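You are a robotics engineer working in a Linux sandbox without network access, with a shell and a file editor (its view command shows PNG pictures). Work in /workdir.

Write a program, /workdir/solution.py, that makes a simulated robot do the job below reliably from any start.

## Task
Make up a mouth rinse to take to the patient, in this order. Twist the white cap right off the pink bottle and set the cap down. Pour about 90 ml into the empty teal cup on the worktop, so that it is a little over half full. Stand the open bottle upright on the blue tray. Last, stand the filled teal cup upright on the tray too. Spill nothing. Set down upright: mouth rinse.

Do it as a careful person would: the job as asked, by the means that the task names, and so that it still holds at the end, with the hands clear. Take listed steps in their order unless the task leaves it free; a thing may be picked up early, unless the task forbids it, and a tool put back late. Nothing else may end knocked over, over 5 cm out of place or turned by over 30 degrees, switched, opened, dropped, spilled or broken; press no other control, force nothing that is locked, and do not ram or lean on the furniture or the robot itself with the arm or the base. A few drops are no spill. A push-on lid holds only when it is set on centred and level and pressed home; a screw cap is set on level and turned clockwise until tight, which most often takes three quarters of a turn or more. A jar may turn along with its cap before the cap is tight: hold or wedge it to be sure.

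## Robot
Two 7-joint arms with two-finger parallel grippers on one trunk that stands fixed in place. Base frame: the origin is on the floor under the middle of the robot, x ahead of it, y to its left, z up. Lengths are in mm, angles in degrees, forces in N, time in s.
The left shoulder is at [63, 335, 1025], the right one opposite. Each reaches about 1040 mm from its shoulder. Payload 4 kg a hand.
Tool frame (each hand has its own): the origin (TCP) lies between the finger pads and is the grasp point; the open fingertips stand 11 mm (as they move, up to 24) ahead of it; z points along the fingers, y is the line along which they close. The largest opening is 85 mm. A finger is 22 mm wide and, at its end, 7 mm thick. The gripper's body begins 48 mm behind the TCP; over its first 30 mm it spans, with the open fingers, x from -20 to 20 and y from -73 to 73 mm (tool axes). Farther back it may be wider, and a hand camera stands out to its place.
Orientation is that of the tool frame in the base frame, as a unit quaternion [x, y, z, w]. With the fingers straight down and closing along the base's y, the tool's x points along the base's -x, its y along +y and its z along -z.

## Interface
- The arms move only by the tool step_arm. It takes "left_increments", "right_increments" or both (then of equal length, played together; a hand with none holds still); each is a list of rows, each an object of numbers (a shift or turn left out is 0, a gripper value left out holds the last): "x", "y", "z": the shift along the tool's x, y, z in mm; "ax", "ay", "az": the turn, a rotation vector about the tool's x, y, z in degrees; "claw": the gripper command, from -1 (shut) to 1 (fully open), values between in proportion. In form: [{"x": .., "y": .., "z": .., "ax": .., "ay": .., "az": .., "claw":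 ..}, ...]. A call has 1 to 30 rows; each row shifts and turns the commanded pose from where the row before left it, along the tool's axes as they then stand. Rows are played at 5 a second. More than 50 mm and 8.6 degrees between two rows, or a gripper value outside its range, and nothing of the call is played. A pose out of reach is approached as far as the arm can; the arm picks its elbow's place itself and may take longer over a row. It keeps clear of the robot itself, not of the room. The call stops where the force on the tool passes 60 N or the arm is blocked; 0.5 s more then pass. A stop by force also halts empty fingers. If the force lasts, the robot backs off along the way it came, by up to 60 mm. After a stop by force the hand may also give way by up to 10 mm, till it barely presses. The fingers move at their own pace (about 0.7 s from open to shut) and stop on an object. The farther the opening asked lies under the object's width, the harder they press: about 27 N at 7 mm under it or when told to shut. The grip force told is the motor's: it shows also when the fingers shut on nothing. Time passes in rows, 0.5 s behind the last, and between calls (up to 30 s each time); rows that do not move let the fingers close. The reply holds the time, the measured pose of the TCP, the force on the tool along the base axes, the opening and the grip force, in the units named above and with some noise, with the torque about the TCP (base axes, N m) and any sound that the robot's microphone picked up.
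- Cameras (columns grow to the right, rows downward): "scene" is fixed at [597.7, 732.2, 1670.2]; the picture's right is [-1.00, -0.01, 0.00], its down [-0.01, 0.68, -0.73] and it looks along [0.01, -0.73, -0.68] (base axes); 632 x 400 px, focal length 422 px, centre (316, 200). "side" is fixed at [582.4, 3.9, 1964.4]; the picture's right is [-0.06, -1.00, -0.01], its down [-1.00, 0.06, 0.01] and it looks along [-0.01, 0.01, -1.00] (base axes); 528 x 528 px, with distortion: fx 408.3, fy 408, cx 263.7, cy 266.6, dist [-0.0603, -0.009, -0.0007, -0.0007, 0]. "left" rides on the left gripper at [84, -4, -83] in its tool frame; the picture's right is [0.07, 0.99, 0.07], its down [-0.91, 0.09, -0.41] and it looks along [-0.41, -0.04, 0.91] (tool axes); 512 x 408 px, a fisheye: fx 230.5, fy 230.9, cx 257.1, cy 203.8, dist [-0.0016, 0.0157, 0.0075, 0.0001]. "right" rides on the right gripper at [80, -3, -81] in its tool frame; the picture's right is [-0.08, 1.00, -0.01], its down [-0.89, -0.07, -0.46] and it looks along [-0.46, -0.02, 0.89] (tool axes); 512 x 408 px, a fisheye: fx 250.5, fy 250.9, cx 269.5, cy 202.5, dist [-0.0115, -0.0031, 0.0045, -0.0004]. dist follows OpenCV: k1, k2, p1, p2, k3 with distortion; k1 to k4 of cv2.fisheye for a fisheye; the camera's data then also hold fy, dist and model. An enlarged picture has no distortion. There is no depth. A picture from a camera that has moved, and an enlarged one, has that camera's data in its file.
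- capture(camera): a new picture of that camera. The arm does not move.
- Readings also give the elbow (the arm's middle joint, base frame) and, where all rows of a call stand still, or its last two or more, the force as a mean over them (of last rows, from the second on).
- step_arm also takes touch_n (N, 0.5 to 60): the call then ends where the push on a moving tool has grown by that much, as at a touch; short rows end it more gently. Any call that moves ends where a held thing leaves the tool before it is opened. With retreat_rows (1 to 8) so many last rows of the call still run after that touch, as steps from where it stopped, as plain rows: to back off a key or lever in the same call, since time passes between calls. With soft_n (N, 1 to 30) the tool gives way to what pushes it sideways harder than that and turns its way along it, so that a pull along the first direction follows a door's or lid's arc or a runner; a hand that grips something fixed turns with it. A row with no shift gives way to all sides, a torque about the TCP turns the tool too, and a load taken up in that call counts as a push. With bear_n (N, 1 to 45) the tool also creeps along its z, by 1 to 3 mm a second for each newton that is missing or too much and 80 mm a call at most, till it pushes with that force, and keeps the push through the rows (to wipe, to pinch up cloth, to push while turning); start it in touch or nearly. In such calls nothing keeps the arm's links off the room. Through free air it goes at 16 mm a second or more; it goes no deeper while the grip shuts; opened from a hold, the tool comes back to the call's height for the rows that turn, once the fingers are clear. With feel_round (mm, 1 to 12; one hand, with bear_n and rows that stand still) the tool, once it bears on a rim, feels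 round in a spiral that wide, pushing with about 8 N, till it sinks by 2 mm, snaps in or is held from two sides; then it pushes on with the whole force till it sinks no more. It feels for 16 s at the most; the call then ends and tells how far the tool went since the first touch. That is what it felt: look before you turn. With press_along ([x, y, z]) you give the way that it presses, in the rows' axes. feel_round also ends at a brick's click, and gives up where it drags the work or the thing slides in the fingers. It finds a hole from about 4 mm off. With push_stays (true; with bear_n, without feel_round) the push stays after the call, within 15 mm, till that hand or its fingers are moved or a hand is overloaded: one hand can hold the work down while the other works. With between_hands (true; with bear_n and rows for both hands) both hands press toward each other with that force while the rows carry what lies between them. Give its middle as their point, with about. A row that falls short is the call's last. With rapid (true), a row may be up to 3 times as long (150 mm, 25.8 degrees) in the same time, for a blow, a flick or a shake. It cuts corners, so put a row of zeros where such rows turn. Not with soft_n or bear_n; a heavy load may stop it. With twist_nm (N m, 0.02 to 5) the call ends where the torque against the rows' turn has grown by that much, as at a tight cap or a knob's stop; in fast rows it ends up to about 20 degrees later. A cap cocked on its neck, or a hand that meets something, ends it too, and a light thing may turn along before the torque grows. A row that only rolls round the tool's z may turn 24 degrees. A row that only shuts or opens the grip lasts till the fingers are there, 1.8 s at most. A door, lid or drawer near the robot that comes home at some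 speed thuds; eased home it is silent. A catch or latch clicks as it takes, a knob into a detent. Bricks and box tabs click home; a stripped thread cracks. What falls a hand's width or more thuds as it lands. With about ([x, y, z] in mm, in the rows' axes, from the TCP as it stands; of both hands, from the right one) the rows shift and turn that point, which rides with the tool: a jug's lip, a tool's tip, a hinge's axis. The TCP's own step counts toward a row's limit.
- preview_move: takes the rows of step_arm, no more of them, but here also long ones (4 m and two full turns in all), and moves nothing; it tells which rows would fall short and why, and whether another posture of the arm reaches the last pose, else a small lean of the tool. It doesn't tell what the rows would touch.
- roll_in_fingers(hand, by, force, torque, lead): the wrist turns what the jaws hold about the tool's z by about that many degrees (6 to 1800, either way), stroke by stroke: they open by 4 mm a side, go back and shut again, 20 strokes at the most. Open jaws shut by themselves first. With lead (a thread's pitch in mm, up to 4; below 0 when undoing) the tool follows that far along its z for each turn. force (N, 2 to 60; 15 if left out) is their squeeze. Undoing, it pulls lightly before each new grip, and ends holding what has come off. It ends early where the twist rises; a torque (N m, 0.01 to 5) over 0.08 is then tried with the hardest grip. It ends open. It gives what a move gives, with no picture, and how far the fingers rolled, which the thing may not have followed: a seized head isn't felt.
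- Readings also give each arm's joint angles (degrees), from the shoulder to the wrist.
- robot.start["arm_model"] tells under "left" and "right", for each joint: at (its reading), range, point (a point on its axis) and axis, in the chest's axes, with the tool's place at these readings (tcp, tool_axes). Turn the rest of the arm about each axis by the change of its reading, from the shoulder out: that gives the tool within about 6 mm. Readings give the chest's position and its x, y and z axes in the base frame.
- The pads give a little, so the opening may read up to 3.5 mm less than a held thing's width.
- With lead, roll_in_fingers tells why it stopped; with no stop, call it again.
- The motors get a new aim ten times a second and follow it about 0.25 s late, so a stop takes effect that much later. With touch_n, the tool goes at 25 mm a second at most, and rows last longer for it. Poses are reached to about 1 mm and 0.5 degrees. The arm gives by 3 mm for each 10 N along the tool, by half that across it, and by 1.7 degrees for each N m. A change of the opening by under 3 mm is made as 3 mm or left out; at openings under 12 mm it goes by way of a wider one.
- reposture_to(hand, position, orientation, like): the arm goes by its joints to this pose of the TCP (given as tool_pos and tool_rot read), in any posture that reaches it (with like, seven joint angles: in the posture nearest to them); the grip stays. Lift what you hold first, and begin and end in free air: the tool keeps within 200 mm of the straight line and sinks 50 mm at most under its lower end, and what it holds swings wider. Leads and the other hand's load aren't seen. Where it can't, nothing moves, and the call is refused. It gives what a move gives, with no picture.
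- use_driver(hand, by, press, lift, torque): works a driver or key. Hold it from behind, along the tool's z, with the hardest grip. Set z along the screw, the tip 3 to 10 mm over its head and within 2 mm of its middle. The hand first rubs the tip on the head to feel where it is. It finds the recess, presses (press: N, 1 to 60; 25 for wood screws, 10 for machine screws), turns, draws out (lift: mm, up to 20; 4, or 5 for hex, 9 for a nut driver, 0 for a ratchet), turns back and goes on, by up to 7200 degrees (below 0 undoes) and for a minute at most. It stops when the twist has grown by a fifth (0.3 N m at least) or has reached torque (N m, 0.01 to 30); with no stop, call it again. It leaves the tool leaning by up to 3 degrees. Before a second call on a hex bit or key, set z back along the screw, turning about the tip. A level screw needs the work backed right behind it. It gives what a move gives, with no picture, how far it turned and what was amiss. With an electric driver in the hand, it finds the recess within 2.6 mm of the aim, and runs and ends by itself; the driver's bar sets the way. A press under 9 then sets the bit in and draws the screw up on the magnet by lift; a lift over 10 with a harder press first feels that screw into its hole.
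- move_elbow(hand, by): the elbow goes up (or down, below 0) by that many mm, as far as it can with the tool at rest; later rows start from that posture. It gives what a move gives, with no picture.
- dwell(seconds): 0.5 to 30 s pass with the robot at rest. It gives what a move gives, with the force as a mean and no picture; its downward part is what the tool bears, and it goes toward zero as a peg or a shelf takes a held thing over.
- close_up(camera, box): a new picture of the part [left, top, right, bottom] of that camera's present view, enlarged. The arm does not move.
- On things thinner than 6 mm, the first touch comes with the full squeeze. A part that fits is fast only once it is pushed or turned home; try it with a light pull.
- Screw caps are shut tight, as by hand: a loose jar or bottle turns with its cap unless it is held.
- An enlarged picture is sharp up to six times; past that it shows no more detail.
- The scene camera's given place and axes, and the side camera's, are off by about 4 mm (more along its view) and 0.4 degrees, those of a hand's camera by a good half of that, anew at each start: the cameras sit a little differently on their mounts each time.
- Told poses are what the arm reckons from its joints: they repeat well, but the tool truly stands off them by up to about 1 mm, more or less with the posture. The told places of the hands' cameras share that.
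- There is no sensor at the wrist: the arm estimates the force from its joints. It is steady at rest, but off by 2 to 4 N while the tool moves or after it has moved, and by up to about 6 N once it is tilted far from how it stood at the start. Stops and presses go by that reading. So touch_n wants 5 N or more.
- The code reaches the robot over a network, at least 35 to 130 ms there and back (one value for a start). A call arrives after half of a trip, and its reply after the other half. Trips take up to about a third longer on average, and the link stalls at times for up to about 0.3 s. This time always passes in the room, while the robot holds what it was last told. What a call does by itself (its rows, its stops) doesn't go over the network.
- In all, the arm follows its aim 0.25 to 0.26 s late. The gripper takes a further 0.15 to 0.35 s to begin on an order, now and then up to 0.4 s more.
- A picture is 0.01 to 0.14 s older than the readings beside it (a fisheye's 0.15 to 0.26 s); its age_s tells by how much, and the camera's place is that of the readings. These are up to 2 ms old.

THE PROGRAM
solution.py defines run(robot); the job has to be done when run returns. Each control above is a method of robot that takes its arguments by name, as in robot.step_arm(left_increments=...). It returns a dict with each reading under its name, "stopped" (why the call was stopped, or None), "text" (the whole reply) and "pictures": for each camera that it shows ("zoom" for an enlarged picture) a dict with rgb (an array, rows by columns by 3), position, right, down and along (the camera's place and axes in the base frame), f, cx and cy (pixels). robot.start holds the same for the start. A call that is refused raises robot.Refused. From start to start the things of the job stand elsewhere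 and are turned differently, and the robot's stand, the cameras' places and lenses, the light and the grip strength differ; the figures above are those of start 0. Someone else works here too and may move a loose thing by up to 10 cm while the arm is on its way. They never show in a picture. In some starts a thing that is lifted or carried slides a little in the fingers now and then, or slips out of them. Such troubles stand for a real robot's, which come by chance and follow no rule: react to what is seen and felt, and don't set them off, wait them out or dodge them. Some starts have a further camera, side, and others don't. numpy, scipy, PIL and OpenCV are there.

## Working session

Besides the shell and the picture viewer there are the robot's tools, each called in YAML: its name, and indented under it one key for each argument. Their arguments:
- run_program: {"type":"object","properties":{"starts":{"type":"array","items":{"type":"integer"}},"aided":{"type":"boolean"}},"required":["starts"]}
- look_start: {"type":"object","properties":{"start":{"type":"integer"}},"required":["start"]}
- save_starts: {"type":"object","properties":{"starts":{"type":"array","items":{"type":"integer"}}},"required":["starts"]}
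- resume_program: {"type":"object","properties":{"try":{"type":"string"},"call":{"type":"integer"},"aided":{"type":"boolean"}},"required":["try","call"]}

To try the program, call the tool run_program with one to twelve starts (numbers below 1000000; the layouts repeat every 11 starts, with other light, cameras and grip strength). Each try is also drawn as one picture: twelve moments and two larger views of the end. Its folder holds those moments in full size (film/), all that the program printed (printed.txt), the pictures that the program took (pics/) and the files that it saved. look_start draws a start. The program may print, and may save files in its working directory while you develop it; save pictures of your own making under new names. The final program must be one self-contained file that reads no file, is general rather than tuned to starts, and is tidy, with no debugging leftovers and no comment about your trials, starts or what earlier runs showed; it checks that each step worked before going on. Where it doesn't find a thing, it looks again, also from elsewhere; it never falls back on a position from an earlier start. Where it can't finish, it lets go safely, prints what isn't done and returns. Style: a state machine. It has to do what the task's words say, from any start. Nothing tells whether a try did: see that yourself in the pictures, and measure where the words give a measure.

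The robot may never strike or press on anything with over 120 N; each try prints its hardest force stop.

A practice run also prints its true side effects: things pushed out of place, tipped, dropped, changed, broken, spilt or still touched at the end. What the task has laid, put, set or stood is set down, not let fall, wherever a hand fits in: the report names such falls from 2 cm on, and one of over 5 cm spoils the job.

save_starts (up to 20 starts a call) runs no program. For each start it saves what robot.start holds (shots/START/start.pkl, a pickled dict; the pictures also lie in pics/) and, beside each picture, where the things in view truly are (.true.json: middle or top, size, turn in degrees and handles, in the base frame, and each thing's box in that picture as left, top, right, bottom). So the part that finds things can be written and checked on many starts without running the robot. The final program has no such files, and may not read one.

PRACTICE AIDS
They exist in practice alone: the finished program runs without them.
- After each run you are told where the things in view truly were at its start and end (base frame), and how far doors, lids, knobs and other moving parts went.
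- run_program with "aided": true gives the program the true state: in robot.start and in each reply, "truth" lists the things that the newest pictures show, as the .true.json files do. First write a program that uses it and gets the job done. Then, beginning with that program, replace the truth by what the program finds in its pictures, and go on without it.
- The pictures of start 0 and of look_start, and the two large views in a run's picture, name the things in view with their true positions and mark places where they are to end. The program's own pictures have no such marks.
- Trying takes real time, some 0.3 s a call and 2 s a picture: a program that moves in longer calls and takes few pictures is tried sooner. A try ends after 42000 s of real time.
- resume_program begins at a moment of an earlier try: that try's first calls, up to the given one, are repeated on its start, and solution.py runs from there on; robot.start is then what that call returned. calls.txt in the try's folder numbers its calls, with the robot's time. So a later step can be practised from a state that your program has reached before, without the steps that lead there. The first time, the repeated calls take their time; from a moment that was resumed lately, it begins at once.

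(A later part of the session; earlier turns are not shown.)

```bash
cd /workdir; cat runs/044_start25/log.txt | cut -c1-220 | tail -60
```

```text
[115.6 #74]  leg bottle left h79 (629,-110,856|-40) (805,-246,856|-30) > (805,-246,854|-30)
[117.8 #77]   seen [-0.7  0.  80.4] p10.0 sh0.98 had [ 0.   0.  79.4] p10.0 w 66.0 25.7 ri:0.1/0.79  believed-true [0.8 0.5] z 0.5 tilt 0
[120.2 #80]   seen [ 2.1  0.  84.5] p10.0 sh0.98 had [ 0.   0.  79.4] p10.0 w 65.6 25.4 ri:2.3/0.83  believed-true [ 1.8 -0.9] z 6.0 tilt 2
[123.5 #84]   seen [ 1.5  0.  84.5] p10.0 sh0.98 had [ 2.1  0.  84.5] p10.0 w 65.6 25.8 ri:1.9/0.88  believed-true [-0.4  1.1] z 0.6 tilt 2
[123.5 #86] == pour
[127.8 #89]  loc cup [ 743.2 -355.3  841.1] s0.999 ri:0.79  err [ 0.2 -1.3] foot -0.9 top -0.3 tilt 0
[129.9 #94]  loc cup [ 743.5 -355.6  841.1] s1.001 sc:0.80 si:0.83 le:0.80 ri:0.89  err [ 0.5 -1.6] foot -0.9 top -0.2 tilt 0
[129.9 #96]   seen [ 2.   0.  85.1] p10.0 sh0.98 had [ 2.1  0.  84.5] p10.0 w 65.6 25.6 ri:2.0/0.91  believed-true [-0.5  0.7] z 0.7 tilt 2
[135.2 #99]   seen [ 1.2  0.  85. ] p10.0 sh0.96 had [ 2.1  0.  84.5] p10.0 w 65.6 25.4 si:2.3/1.00  believed-true [-1.1 -0.9] z 31.2 tilt 50
[137.2 #106]   seen [ 0.9  0.  84.9] p10.0 sh0.98 had [ 2.1  0.  84.5] p10.0 w 65.6 25.9 si:2.2/1.00  believed-true [-1.6 -0.8] z 32.0 tilt 53
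[140.1 #114]   seen [ 1.2  0.  84.5] p10.0 sh1.00 had [ 2.1  0.  84.5] p10.0 w 65.6 26.0 si:2.2/1.00  believed-true [-0.8 -0.6] z 33.9 tilt 58
[143.1 #122]   seen [ 0.9  0.  84.7] p10.0 sh0.96 had [ 2.1  0.  84.5] p10.0 w 65.6 25.6 si:2.2/1.00  believed-true [-1.4 -0.6] z 35.9 tilt 62
[146.2 #130]   seen [ 0.6  0.  85. ] p10.0 sh0.98 had [ 2.1  0.  84.5] p10.0 w 65.6 24.7 si:2.1/1.00  believed-true [-1.4 -0.9] z 38.2 tilt 67
[149.2 #138]   seen [ 0.9  0.  84.5] p10.0 sh0.98 had [ 2.1  0.  84.5] p10.0 w 65.6 26.0 si:2.2/1.00  believed-true [-0.6 -0.5] z 39.4 tilt 71
[152.2 #146]   seen [ 0.6  0.  84.5] p10.0 sh0.95 had [ 2.1  0.  84.5] p10.0 w 65.6 25.6 si:2.2/1.00  believed-true [-1.5 -0.2] z 39.5 tilt 75
[155.3 #154]   seen [ 1.   0.  85.1] p10.0 sh0.96 had [ 2.1  0.  84.5] p10.0 w 65.6 25.6 si:2.1/1.00  believed-true [-1.  -1.1] z 40.5 tilt 80
[158.3 #162]   seen [ 0.7  0.  85.2] p10.0 sh0.98 had [ 2.1  0.  84.5] p10.0 w 65.6 25.5 si:2.3/1.00  believed-true [-1.2 -1.3] z 42.3 tilt 85
[161.2 #170]   seen [ 0.9  0.  85.6] p10.0 sh0.96 had [ 2.1  0.  84.5] p10.0 w 65.6 25.5 si:2.3/1.00  believed-true [-1.5 -0.9] z 42.0 tilt 88
[172.8 #185]  pour 85.9:0 87.8:58 87.7:11 87.7:15 89.6:23 90.7:33 92.1:45 93.1:63 93.9:77 80.0:91
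[184.9 #189] == bottle_to_tray
[184.9 #191]  leg bottle left h84 (806,-246,870|-30) (821,387,870|40) > (821,387,845|40)
[188.1 #194]   seen [ 1.9  0.  84.7] p10.0 sh0.98 had [ 2.1  0.  84.5] p10.0 w 65.6 25.1 ri:1.8/0.88  believed-true [-0.1  0.9] z 0.7 tilt 2
[190.7 #197]   seen [ 1.8  0.  85. ] p10.0 sh0.98 had [ 2.1  0.  84.5] p10.0 w 65.6 25.7 ri:1.8/0.87  believed-true [-0.5  0.9] z 0.5 tilt 2
[193.3 #200]   seen [ 1.4  0.  85.5] p10.0 sh0.96 had [ 2.1  0.  84.5] p10.0 w 65.6 25.6 ri:1.9/0.95  believed-true [-0.4  0.8] z 1.2 tilt 2
[195.9 #203]   seen [ 2.  0. 91.] p14.1 sh1.00 had [ 2.1  0.  84.5] p14.1 w 65.6 24.8 ri:4.1/0.92  believed-true [-0.5  0.2] z 7.8 tilt 4
[199.8 #205]   touch True dz -0.8 [2.7, 2.9, 3.3]
[208.3 #212]   seen [ -2.7   0.  109.1] p10.0 sh0.88 had [ 0.   0.  79.4] p10.0 w 66.0 26.0 ri:2.1/0.81  believed-true [-1.3  0.2] z 29.0 tilt 1
[212.8 #215]   seen None sh0.25 had [ -2.7   0.  109.1] p10.0 w 64.8 24.7  believed-true [-6.4  8.5] z 39.2 tilt 23
[212.8 #216]   seen None sh0.19 had [ -2.7   0.  109.1] p10.0 w 64.8 24.7  believed-true [-6.4  8.5] z 39.2 tilt 23
[214.5 #217]   touch True dz 30.0 [4.2, 0.6, 2.8]
[219.2 #220]  loc bottle [838.5 334.6 845.1] s0.992 le:0.67  err [-0.5 -0.4] foot 3.1 top 4.6 tilt 0
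[227.3 #222] == bottle_to_tray
[227.3 #227]  loc tray [731.  412.8 841.1] s0.993 sc:0.56 si:1.00 le:0.95 ri:0.58  err [-1.  -2.2] foot -0.9 top -1.0 tilt 0
[227.3 #229]  leg bottle left h79 (838,335,870|0) (825,387,870|65) (812,439,870|70) > (812,439,845|70)
[238.5 #233]  loc bottle [838.7 332.2 841. ] s0.993 le:0.76  err [-0.3 -2.8] foot -1.0 top 0.8 tilt 0
[241.0 #235]  loc bottle [838.9 333.1 841. ] s0.993 le:0.98  err [-0.1 -1.9] foot -1.0 top 0.6 tilt 0
[243.3 #237]   seen [-1.  -0.  79.4] p10.0 sh1.00 had [ 0.   0.  79.4] p10.0 w 84.8 0.0  believed-true [-0.1 -2. ] z -0.9 tilt 0
[247.3 #241]   seen [-0.6  0.  80.5] p10.0 sh0.96 had [ 0.   0.  79.4] p10.0 w 67.6 25.4 ri:-1.3/0.94  believed-true [-1.3  0.2] z -0.3 tilt 1
[251.7 #243]   seen [-0.4  0.  79.8] p10.0 sh0.96 had [ 0.   0.  79.4] p10.0 w 67.6 25.7  believed-true [-0.3 -0.6] z -0.3 tilt 1
[253.2 #245]   seen [-0.   0.  80.3] p10.0 sh0.96 had [ 0.   0.  79.4] p10.0 w 67.6 25.6  believed-true [-0.7 -0.7] z -0.1 tilt 1
[257.2 #250]   touch True dz 0.9 [3.0, 1.4, 3.7]
[262.1 #253]  loc bottle [814.6 443.  844.9] s0.993 le:0.44  err [2.6 3. ] foot -1.1 top 0.6 tilt 0
[262.1 #253] == cup_to_tray
[262.1 #258]  leg cup left h28 (743,-356,870|-40) (693,364,870|20) > (693,364,845|20)
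[273.1 #262]  loc cup [ 742.6 -355.5  840.9] s1.001 le:0.79  err [-0.4 -1.5] foot -1.1 top -0.4 tilt 0
[276.1 #264]  loc cup [ 742.6 -355.3  841.1] s1.001 le:0.84  err [-0.4 -1.3] foot -0.9 top -0.3 tilt 0
[278.6 #266]   seen [-9.8  0.  27.1] p28.0 sh0.89 had [-10.   0.  28.] p28.0 w 85.2 0.1  believed-true [-0.  -0.8] z -1.5 tilt 0
[283.6 #269]   seen [-9.2  0.  42.4] p28.0 sh0.84 had [-10.    0.   44.7] p28.0 w 54.4 0.0  believed-true [ 1.3 -0.3] z -2.5 tilt 2
[284.7 #271]   seen [-9.3  0.  42.1] p28.0 sh0.89 had [-9.2  0.  42.4] p28.0 w 54.4 0.5  believed-true [0.4 0.3] z 0.1 tilt 2
[287.0 #273]   seen [-9.5  0.  43. ] p28.0 sh0.91 had [-9.2  0.  42.4] p28.0 w 54.4 0.7  believed-true [ 0.4 -0.1] z 0.8 tilt 2
[289.3 #275]   seen [-8.9  0.  43.2] p28.0 sh0.90 had [-9.2  0.  42.4] p28.0 w 54.4 0.1  believed-true [0.1 0.1] z 1.1 tilt 2
[291.6 #277]   seen [-9.4  0.  43. ] p28.0 sh0.93 had [-9.2  0.  42.4] p28.0 w 54.4 0.3  believed-true [-0.3 -0.1] z 0.5 tilt 2
[293.9 #279]   seen [-9.7  0.  43.8] p28.0 sh0.86 had [-9.2  0.  42.4] p28.0 w 54.4 0.6  believed-true [ 0.5 -0.1] z 0.9 tilt 2
[296.2 #281]   seen [-9.4  0.  43.4] p28.0 sh0.84 had [-9.2  0.  42.4] p28.0 w 54.4 0.2  believed-true [0.4 0.2] z 1.2 tilt 2
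[298.5 #283]   seen [-9.5  0.  43. ] p28.0 sh0.88 had [-9.2  0.  42.4] p28.0 w 54.4 0.5  believed-true [0.4 0.2] z 1.0 tilt 3
[308.1 #290]  loc cup [694.2 362.9 845.1] s1.000 le:0.78  err [ 1.2 -1.1] foot -0.9 top -0.3 tilt 0
[308.1 #290] == inspect
[315.4 #293]  loc bottle [812.7 442.1 845. ] s0.993 sc:0.74  err [0.7 2.1] foot -1.0 top 0.7 tilt 0
[315.4 #294]  loc cup [693.8 363.5 845.1] s1.000 sc:0.73  err [ 0.8 -0.5] foot -0.9 top -0.3 tilt 0
[315.4 #294] end cpu 16
```

```bash
cd /workdir && cat runs/044_start30/log.txt | cut -c1-220 | head -60
```

```text
[  0.0 #0] == survey
[ 18.1 #12]  loc tray [549.3 609.1 873.1] s1.037 sc:0.90 si:1.00 le:0.98 ri:0.99  err [-0.7  5.1] foot -8.9 top -8.2 tilt 0
[ 18.1 #16]  loc bottle [715.3 447.6 873.2] s1.038 sc:0.94 si:0.70 le:0.88 ri:1.00  err [-0.7  4.6] foot -8.8 top -5.5 tilt 0
[ 18.1 #20]  loc cup [903.9 524.1 873.2] s1.041 sc:0.94 si:0.86 le:0.92 ri:1.00  err [0.9 5.1] foot -8.8 top -6.8 tilt 0
[ 26.5 #23] == stand_bottle
[ 26.5 #26]  leg bottle right h82 (671,395,887|50) (600,370,887|50) > (600,370,873|50)
[ 39.6 #32]  loc bottle [716.  446.2 874.7] s1.035 ri:0.55  err [0.  3.2] foot -7.3 top -4.8 tilt 0
[ 42.2 #34]  loc bottle [715.5 445.2 877.2] s1.032 ri:0.90  err [-0.5  2.2] foot -4.8 top -2.7 tilt 0
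[ 44.6 #36]   seen [ 1.2  0.  81.2] p10.0 sh0.96 had [ 0.  0. 83.] p10.0 w 85.2 0.1  believed-true [-0.8  2.3] z -4.2 tilt 0
[ 49.2 #40]   seen [-0.5 -0.  82.3] p10.0 sh0.94 had [ 0.  0. 83.] p10.0 w 70.4 35.6 sc:0.2/0.91  believed-true [0.3 0.6] z -4.3 tilt 0
[ 51.2 #43]   seen [-0.7 -0.  82. ] p10.0 sh0.94 had [ 0.  0. 83.] p10.0 w 70.4 35.1 sc:0.4/0.92  believed-true [0.3 0.4] z -4.4 tilt 0
[ 55.1 #47]   touch True dz 0.2 [1.4, 1.6, 1.8]
[ 55.1 #47] == uncap
[ 94.5 #54] STOP roll_in_fingers it has come off its thread and is still held
[ 94.5 #54] roll ['fingers rolled: -350.0', 'strokes: 3', 'stopped: it has come off its thread and is still held'] [[0.4, -0.5, -0.9], [1.4, 1.3, 1.6]]
[104.0 #58] == lay_cap
[112.8 #61]   touch True dz 3.6 [1.4, -0.9, -0.1]
[124.7 #70]  cap [390. 640. 901.] [391.0, 640.0, 890.0] [array([391.35328664, 642.18526508, 877.23420059]), array([396.35328664, 640.18526508, 877.23420059]), None]
[124.7 #70] == offer
[132.0 #75]  loc bottle [599.8 370.5 877.2] s1.032 ri:0.63  err [-0.2  1.5] foot -4.8 top -2.7 tilt 0
[132.0 #75]  leg bottle left h82 (600,370,891|40) (925,397,891|10) > (925,397,889|10)
[150.1 #81]  loc bottle [600.3 371.  877.3] s1.033 le:0.68  err [0.3 2. ] foot -4.7 top -2.6 tilt 0
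[152.7 #83]  loc bottle [600.5 370.8 877. ] s1.033 le:0.89  err [0.5 1.8] foot -5.0 top -2.7 tilt 0
[155.1 #85]   seen [-0.6  0.  81.3] p10.0 sh0.96 had [ 0.   0.  82.6] p10.0 w 85.2 0.0  believed-true [0.9 1.6] z -5.1 tilt 0
[158.8 #89]   seen [-1.6 -0.  98. ] p10.0 sh1.00 had [ 0.   0.  82.6] p10.0 w 70.8 34.4 sc:-0.1/0.91  believed-true [ 1.4 -1.5] z 11.0 tilt 0
[161.3 #91]   touch True dz -0.4 [-1.3, 1.1, 2.1]
[169.8 #98]   seen [-0.1 -0.  97.5] p10.0 sh0.98 had [ 0.   0.  82.6] p10.0 w 70.4 36.3 sc:-0.0/0.92  believed-true [ 1.9 -1.2] z 9.5 tilt 0
[172.4 #100]   touch True dz -0.4 [-1.3, 0.4, 1.1]
[180.7 #107]   seen [-0.4 -0.  81.9] p10.0 sh0.97 had [ 0.   0.  82.6] p10.0 w 70.4 35.2 sc:-0.2/0.89  believed-true [ 2.  -1.1] z -5.1 tilt 0
[183.2 #110]   seen [ 0.5 -0.  81.5] p10.0 sh0.96 had [ 0.   0.  82.6] p10.0 w 70.4 35.8 sc:-0.3/0.93  believed-true [ 2.4 -1.7] z -5.9 tilt 0
[183.2 #113] == pour
[191.2 #116]  loc cup [904.2 521.5 877.2] s1.038 ri:0.82  err [1.2 2.5] foot -4.8 top -3.2 tilt 0
[192.3 #121]  loc cup [905.2 522.  877.1] s1.040 sc:- si:0.82 le:0.75 ri:0.77  err [2.2 3. ] foot -4.9 top -3.0 tilt 0
[192.3 #123]   seen [ 1.  -0.  81.6] p10.0 sh0.98 had [ 0.   0.  82.6] p10.0 w 70.4 35.3 sc:-0.3/0.92  believed-true [ 2.4 -1.5] z -5.8 tilt 0
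[198.0 #126]   seen [ 0.5 -0.  81.8] p10.0 sh0.98 had [ 0.   0.  82.6] p10.0 w 70.4 35.8 sc:-0.1/1.00  believed-true [ 2.2 -2.8] z 25.8 tilt 50
[202.2 #130]   seen [ 0.9 -0.  81.6] p10.0 sh0.98 had [ 0.   0.  82.6] p10.0 w 70.4 35.1 sc:-0.3/0.92  believed-true [ 2.3 -0.9] z -5.9 tilt 0
[207.3 #133]   touch True dz -1.0 [-1.1, 0.7, -1.3]
[211.7 #136]  loc bottle [925.6 400.  877. ] s1.034 le:0.78  err [1.6 2. ] foot -5.0 top -2.5 tilt 0
[213.5 #138] == offer
[213.5 #142]  leg bottle left h82 (926,400,891|50) (927,398,891|10) > (927,398,889|10)
[216.7 #144] == offer
[216.7 #147]  leg bottle left h82 (926,400,891|50) (927,398,891|10) > (927,398,889|10)
[219.8 #149] == offer
[219.8 #152]  leg bottle left h82 (926,400,891|50) (927,398,891|10) > (927,398,889|10)
[222.7 #154] == offer
[222.7 #158]  leg bottle left h82 (926,400,891|50) (927,398,891|10) > (927,398,889|10)
[226.1 #160] == offer
[226.1 #164]  leg bottle left h82 (926,400,891|50) (927,398,891|10) > (927,398,889|10)
[230.8 #168] end cpu 14
```

View /workdir/runs/044_start25/film.png

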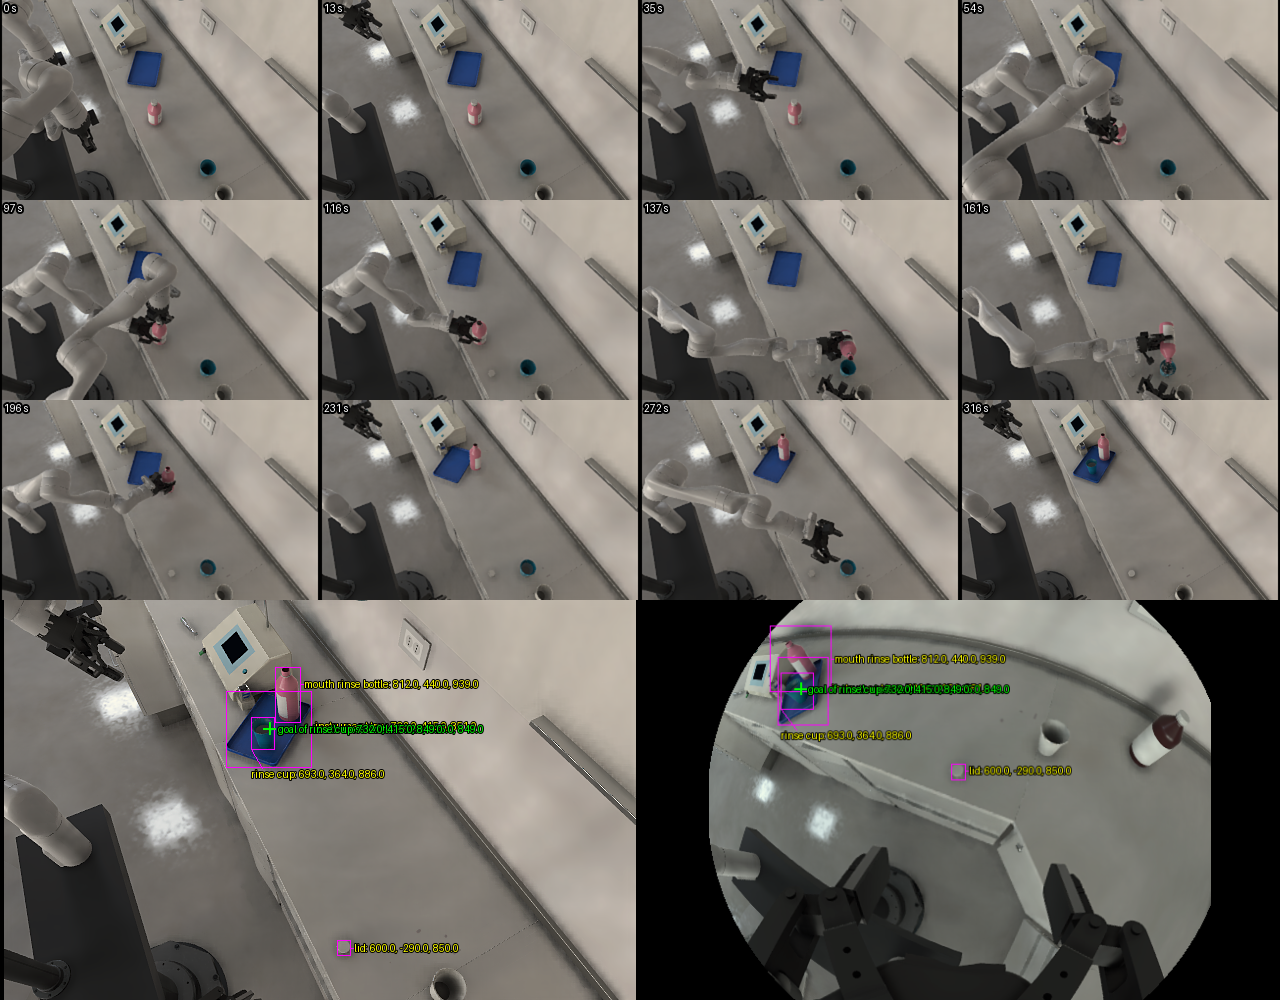

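```bash
cd /workdir && cat rd.py; python rd.py 044_start25 200 218; python rd.py 044_start30 84 108;  python rd.py 044_start30 122 140; ls runs/044_start30/pics | tail -40
```

```text
import pickle,sys,glob
st,rec=pickle.load(open(glob.glob(f'runs/{sys.argv[1]}/replies.pkl')[0],'rb'))
for i in range(int(sys.argv[2])-1,int(sys.argv[3])):
    c,k,r=rec[i]
    if 'time_s' not in r: print(i+1,c,k); continue
    h=k.get('hand') or next((x.split('_')[0] for x in k if 'incr' in x),'left'); rows=k.get(h+'_increments',[])
    print(i+1,c,h,len(rows),[round((x['claw']+1)*42.5,1) for x in rows if 'claw' in x],'t',r['time_s'],r[h+'_tool_pos'],'w',r[h+'_width'],r[h+'_grip_force'],'F',r[h+'_ft_force'],r[h+'_joint angles'] if len(sys.argv)>4 else '',r['stopped'] or '')
200 capture {'camera': 'left'}
201 step_arm left 9 [] t 195.9 [816.3, 133.8, 954.2] w 65.6 24.8 F [2.1, 1.6, 0.9]  
202 close_up {'camera': 'right', 'box': [86, 0, 203, 114]}
203 capture {'camera': 'left'}
204 step_arm left 3 [] t 197.3 [822.6, 135.1, 944.2] w 65.6 25.7 F [2.1, 1.6, 1.4]  
205 step_arm left 10 [] t 199.8 [823.3, 135.6, 931.3] w 65.6 25.5 F [2.7, 2.9, 3.3]  stopped in row 9 (left hand): the force on the tool changed by as much as was asked; the commanded pose now lies on the row's line, as far along as the tool got
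206 step_arm left 3 [85.0] t 201.3 [823.3, 135.6, 931.2] w 85.2 0.1 F [2.8, 2.7, 2.7]  
207 step_arm left 3 [] t 202.5 [821.1, 134.3, 920.2] w 85.2 0.0 F [2.9, 1.6, 3.6]  
208 step_arm left 3 [0.0] t 204.6 [820.8, 134.4, 920.4] w 65.6 26.3 F [3.7, 3.0, 3.6]  
209 step_arm left 5 [] t 206.2 [815.0, 134.1, 950.5] w 66.0 25.9 F [2.9, 3.0, 1.6]  
210 step_arm left 8 [] t 208.3 [817.8, 257.0, 950.4] w 66.0 26.0 F [4.0, -2.7, 6.3]  
211 close_up {'camera': 'right', 'box': [67, 3, 172, 108]}
212 capture {'camera': 'left'}
213 step_arm left 5 [] t 210.2 [815.7, 261.4, 977.0] w 66.4 25.8 F [1.9, 1.3, -0.3]  
214 step_arm left 8 [] t 212.8 [821.3, 379.2, 984.2] w 64.8 24.7 F [7.8, -4.7, 6.7]  
215 capture {'camera': 'left'}
216 capture {'camera': 'left'}
217 step_arm left 15 [] t 214.5 [821.4, 380.1, 984.1] w 64.8 25.3 F [4.2, 0.6, 2.8]  stopped in row 4 (left hand): the force on the tool changed by as much as was asked; the commanded pose now lies on the row's line, as far along as the tool got
218 step_arm left 3 [85.0] t 216.3 [821.4, 380.0, 984.1] w 85.2 0.3 F [3.7, 0.7, 2.4]  
84 step_arm left 8 [] t 155.1 [600.9, 370.5, 959.5] w 85.2 0.0 F [-1.6, -0.4, -0.3]  
85 capture {'camera': 'left'}
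86 step_arm left 3 [0.0] t 157.5 [600.8, 371.3, 959.7] w 70.4 35.0 F [-1.7, -0.1, -0.4]  
87 step_arm left 3 [] t 158.8 [600.4, 370.6, 974.6] w 70.8 34.4 F [-1.3, 1.2, 2.0]  
88 close_up {'camera': 'scene', 'box': [218, 155, 425, 362]}
89 capture {'camera': 'left'}
90 step_arm left 2 [] t 160.1 [600.9, 370.9, 974.7] w 70.8 35.6 F [-2.2, 0.3, 3.5]  
91 step_arm left 5 [] t 161.3 [600.5, 370.6, 974.6] w 70.8 35.4 F [-1.3, 1.1, 2.1]  stopped in row 3 (left hand): the force on the tool changed by as much as was asked; the commanded pose now lies on the row's line, as far along as the tool got
92 step_arm left 3 [85.0] t 163.1 [601.2, 371.1, 974.8] w 85.2 0.1 F [-2.0, 0.3, 0.3]  
93 step_arm left 4 [] t 164.6 [601.6, 372.7, 959.3] w 85.2 0.0 F [-0.6, 0.1, 0.1]  
94 step_arm left 3 [0.0] t 166.4 [601.7, 372.6, 959.5] w 70.4 35.9 F [-0.6, -0.2, 0.4]  
95 step_arm left 3 [] t 167.6 [600.1, 370.6, 974.1] w 70.4 36.3 F [-1.8, -0.7, 1.2]  
96 step_arm left 8 [] t 169.8 [709.9, 379.8, 974.1] w 70.4 36.3 F [-1.4, 0.1, 3.3]  
97 close_up {'camera': 'scene', 'box': [262, 174, 480, 392]}
98 capture {'camera': 'left'}
99 step_arm left 2 [] t 171.1 [709.9, 379.9, 974.1] w 70.4 36.0 F [-0.6, 0.7, 2.7]  
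100 step_arm left 5 [] t 172.4 [710.4, 379.8, 974.1] w 70.4 35.9 F [-1.3, 0.4, 1.1]  stopped in row 4 (left hand): the force on the tool changed by as much as was asked; the commanded pose now lies on the row's line, as far along as the tool got
101 step_arm left 3 [85.0] t 174.1 [709.6, 379.0, 974.3] w 85.2 0.1 F [-0.7, 0.3, -0.1]  
102 step_arm left 4 [] t 175.4 [709.9, 380.4, 958.7] w 85.2 0.1 F [0.2, -0.2, -0.6]  
103 step_arm left 3 [0.0] t 177.3 [709.9, 380.2, 958.9] w 70.4 36.0 F [-0.3, 0.0, -0.9]  
104 step_arm left 3 [] t 178.5 [709.0, 380.1, 973.5] w 70.4 35.4 F [1.1, -0.1, -3.0]  
105 step_arm left 8 [] t 180.7 [817.0, 387.8, 973.5] w 70.4 35.2 F [-1.3, -0.6, -4.8]  
106 close_up {'camera': 'scene', 'box': [314, 198, 540, 400]}
107 capture {'camera': 'left'}
108 step_arm left 8 [] t 183.2 [925.4, 397.3, 973.7] w 70.4 35.8 F [-0.2, -1.2, -4.3]  
122 close_up {'camera': 'scene', 'box': [377, 227, 608, 400]}
123 capture {'camera': 'left'}
124 step_arm left 21 [] t 198.0 [924.3, 416.8, 969.9] w 70.4 35.8 F [-0.9, -0.8, -4.9]  
125 close_up {'camera': 'scene', 'box': [383, 224, 610, 400]}
126 capture {'camera': 'left'}
127 close_up {'camera': 'right', 'box': [234, 185, 297, 249]}
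128 step_arm left 16 [] t 202.2 [926.3, 397.1, 971.7] w 70.4 35.1 F [-0.6, -0.2, -3.3]  
129 close_up {'camera': 'scene', 'box': [377, 229, 608, 400]}
130 capture {'camera': 'left'}
131 step_arm left 2 [] t 203.5 [926.3, 396.9, 971.6] w 70.4 35.4 F [-0.8, -0.1, -3.2]  
132 step_arm left 2 [] t 204.5 [926.3, 396.9, 971.6] w 70.4 36.0 F [-0.8, -0.1, -3.2]  
133 step_arm left 10 [] t 207.3 [927.0, 397.3, 958.7] w 70.4 35.5 F [-1.1, 0.7, -1.3]  stopped in row 10 (left hand): the force on the tool changed by as much as was asked; the commanded pose now lies on the row's line, as far along as the tool got
134 step_arm left 3 [85.0] t 208.9 [926.1, 397.0, 958.8] w 84.8 0.1 F [-0.6, 0.5, -0.8]  
135 step_arm left 14 [] t 211.7 [848.5, 383.6, 1121.8] w 84.8 0.1 F [-2.2, 1.4, -1.9]  
136 capture {'camera': 'left'}
137 step_arm left 7 [] t 212.7 [841.2, 382.3, 1123.7] w 84.8 0.0 F [0.0, -0.2, -2.3]  
138 step_arm left 7 [] t 213.5 [834.9, 381.1, 1125.3] w 84.8 0.0 F [0.0, -1.1, -1.2]  
139 close_up {'camera': 'scene', 'box': [247, 105, 499, 357]}
140 close_up {'camera': 'scene', 'box': [360, 208, 626, 400]}
151_left.json
151_left.png
157_left.json
157_left.png
161_zoom.json
161_zoom.png
162_zoom.json
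162_zoom.png
163_zoom.json
163_zoom.png
164_zoom.json
164_zoom.png
167_zoom.json
167_zoom.png
168_zoom.json
168_zoom.png
169_zoom.json
169_zoom.png
172_zoom.json
172_zoom.png
173_zoom.json
173_zoom.png
174_zoom.json
174_zoom.png
177_zoom.json
177_zoom.png
178_zoom.json
178_zoom.png
179_zoom.json
179_zoom.png
180_zoom.json
180_zoom.png
184_zoom.json
184_zoom.png
185_zoom.json
185_zoom.png
186_zoom.json
186_zoom.png
187_zoom.json
187_zoom.png
```

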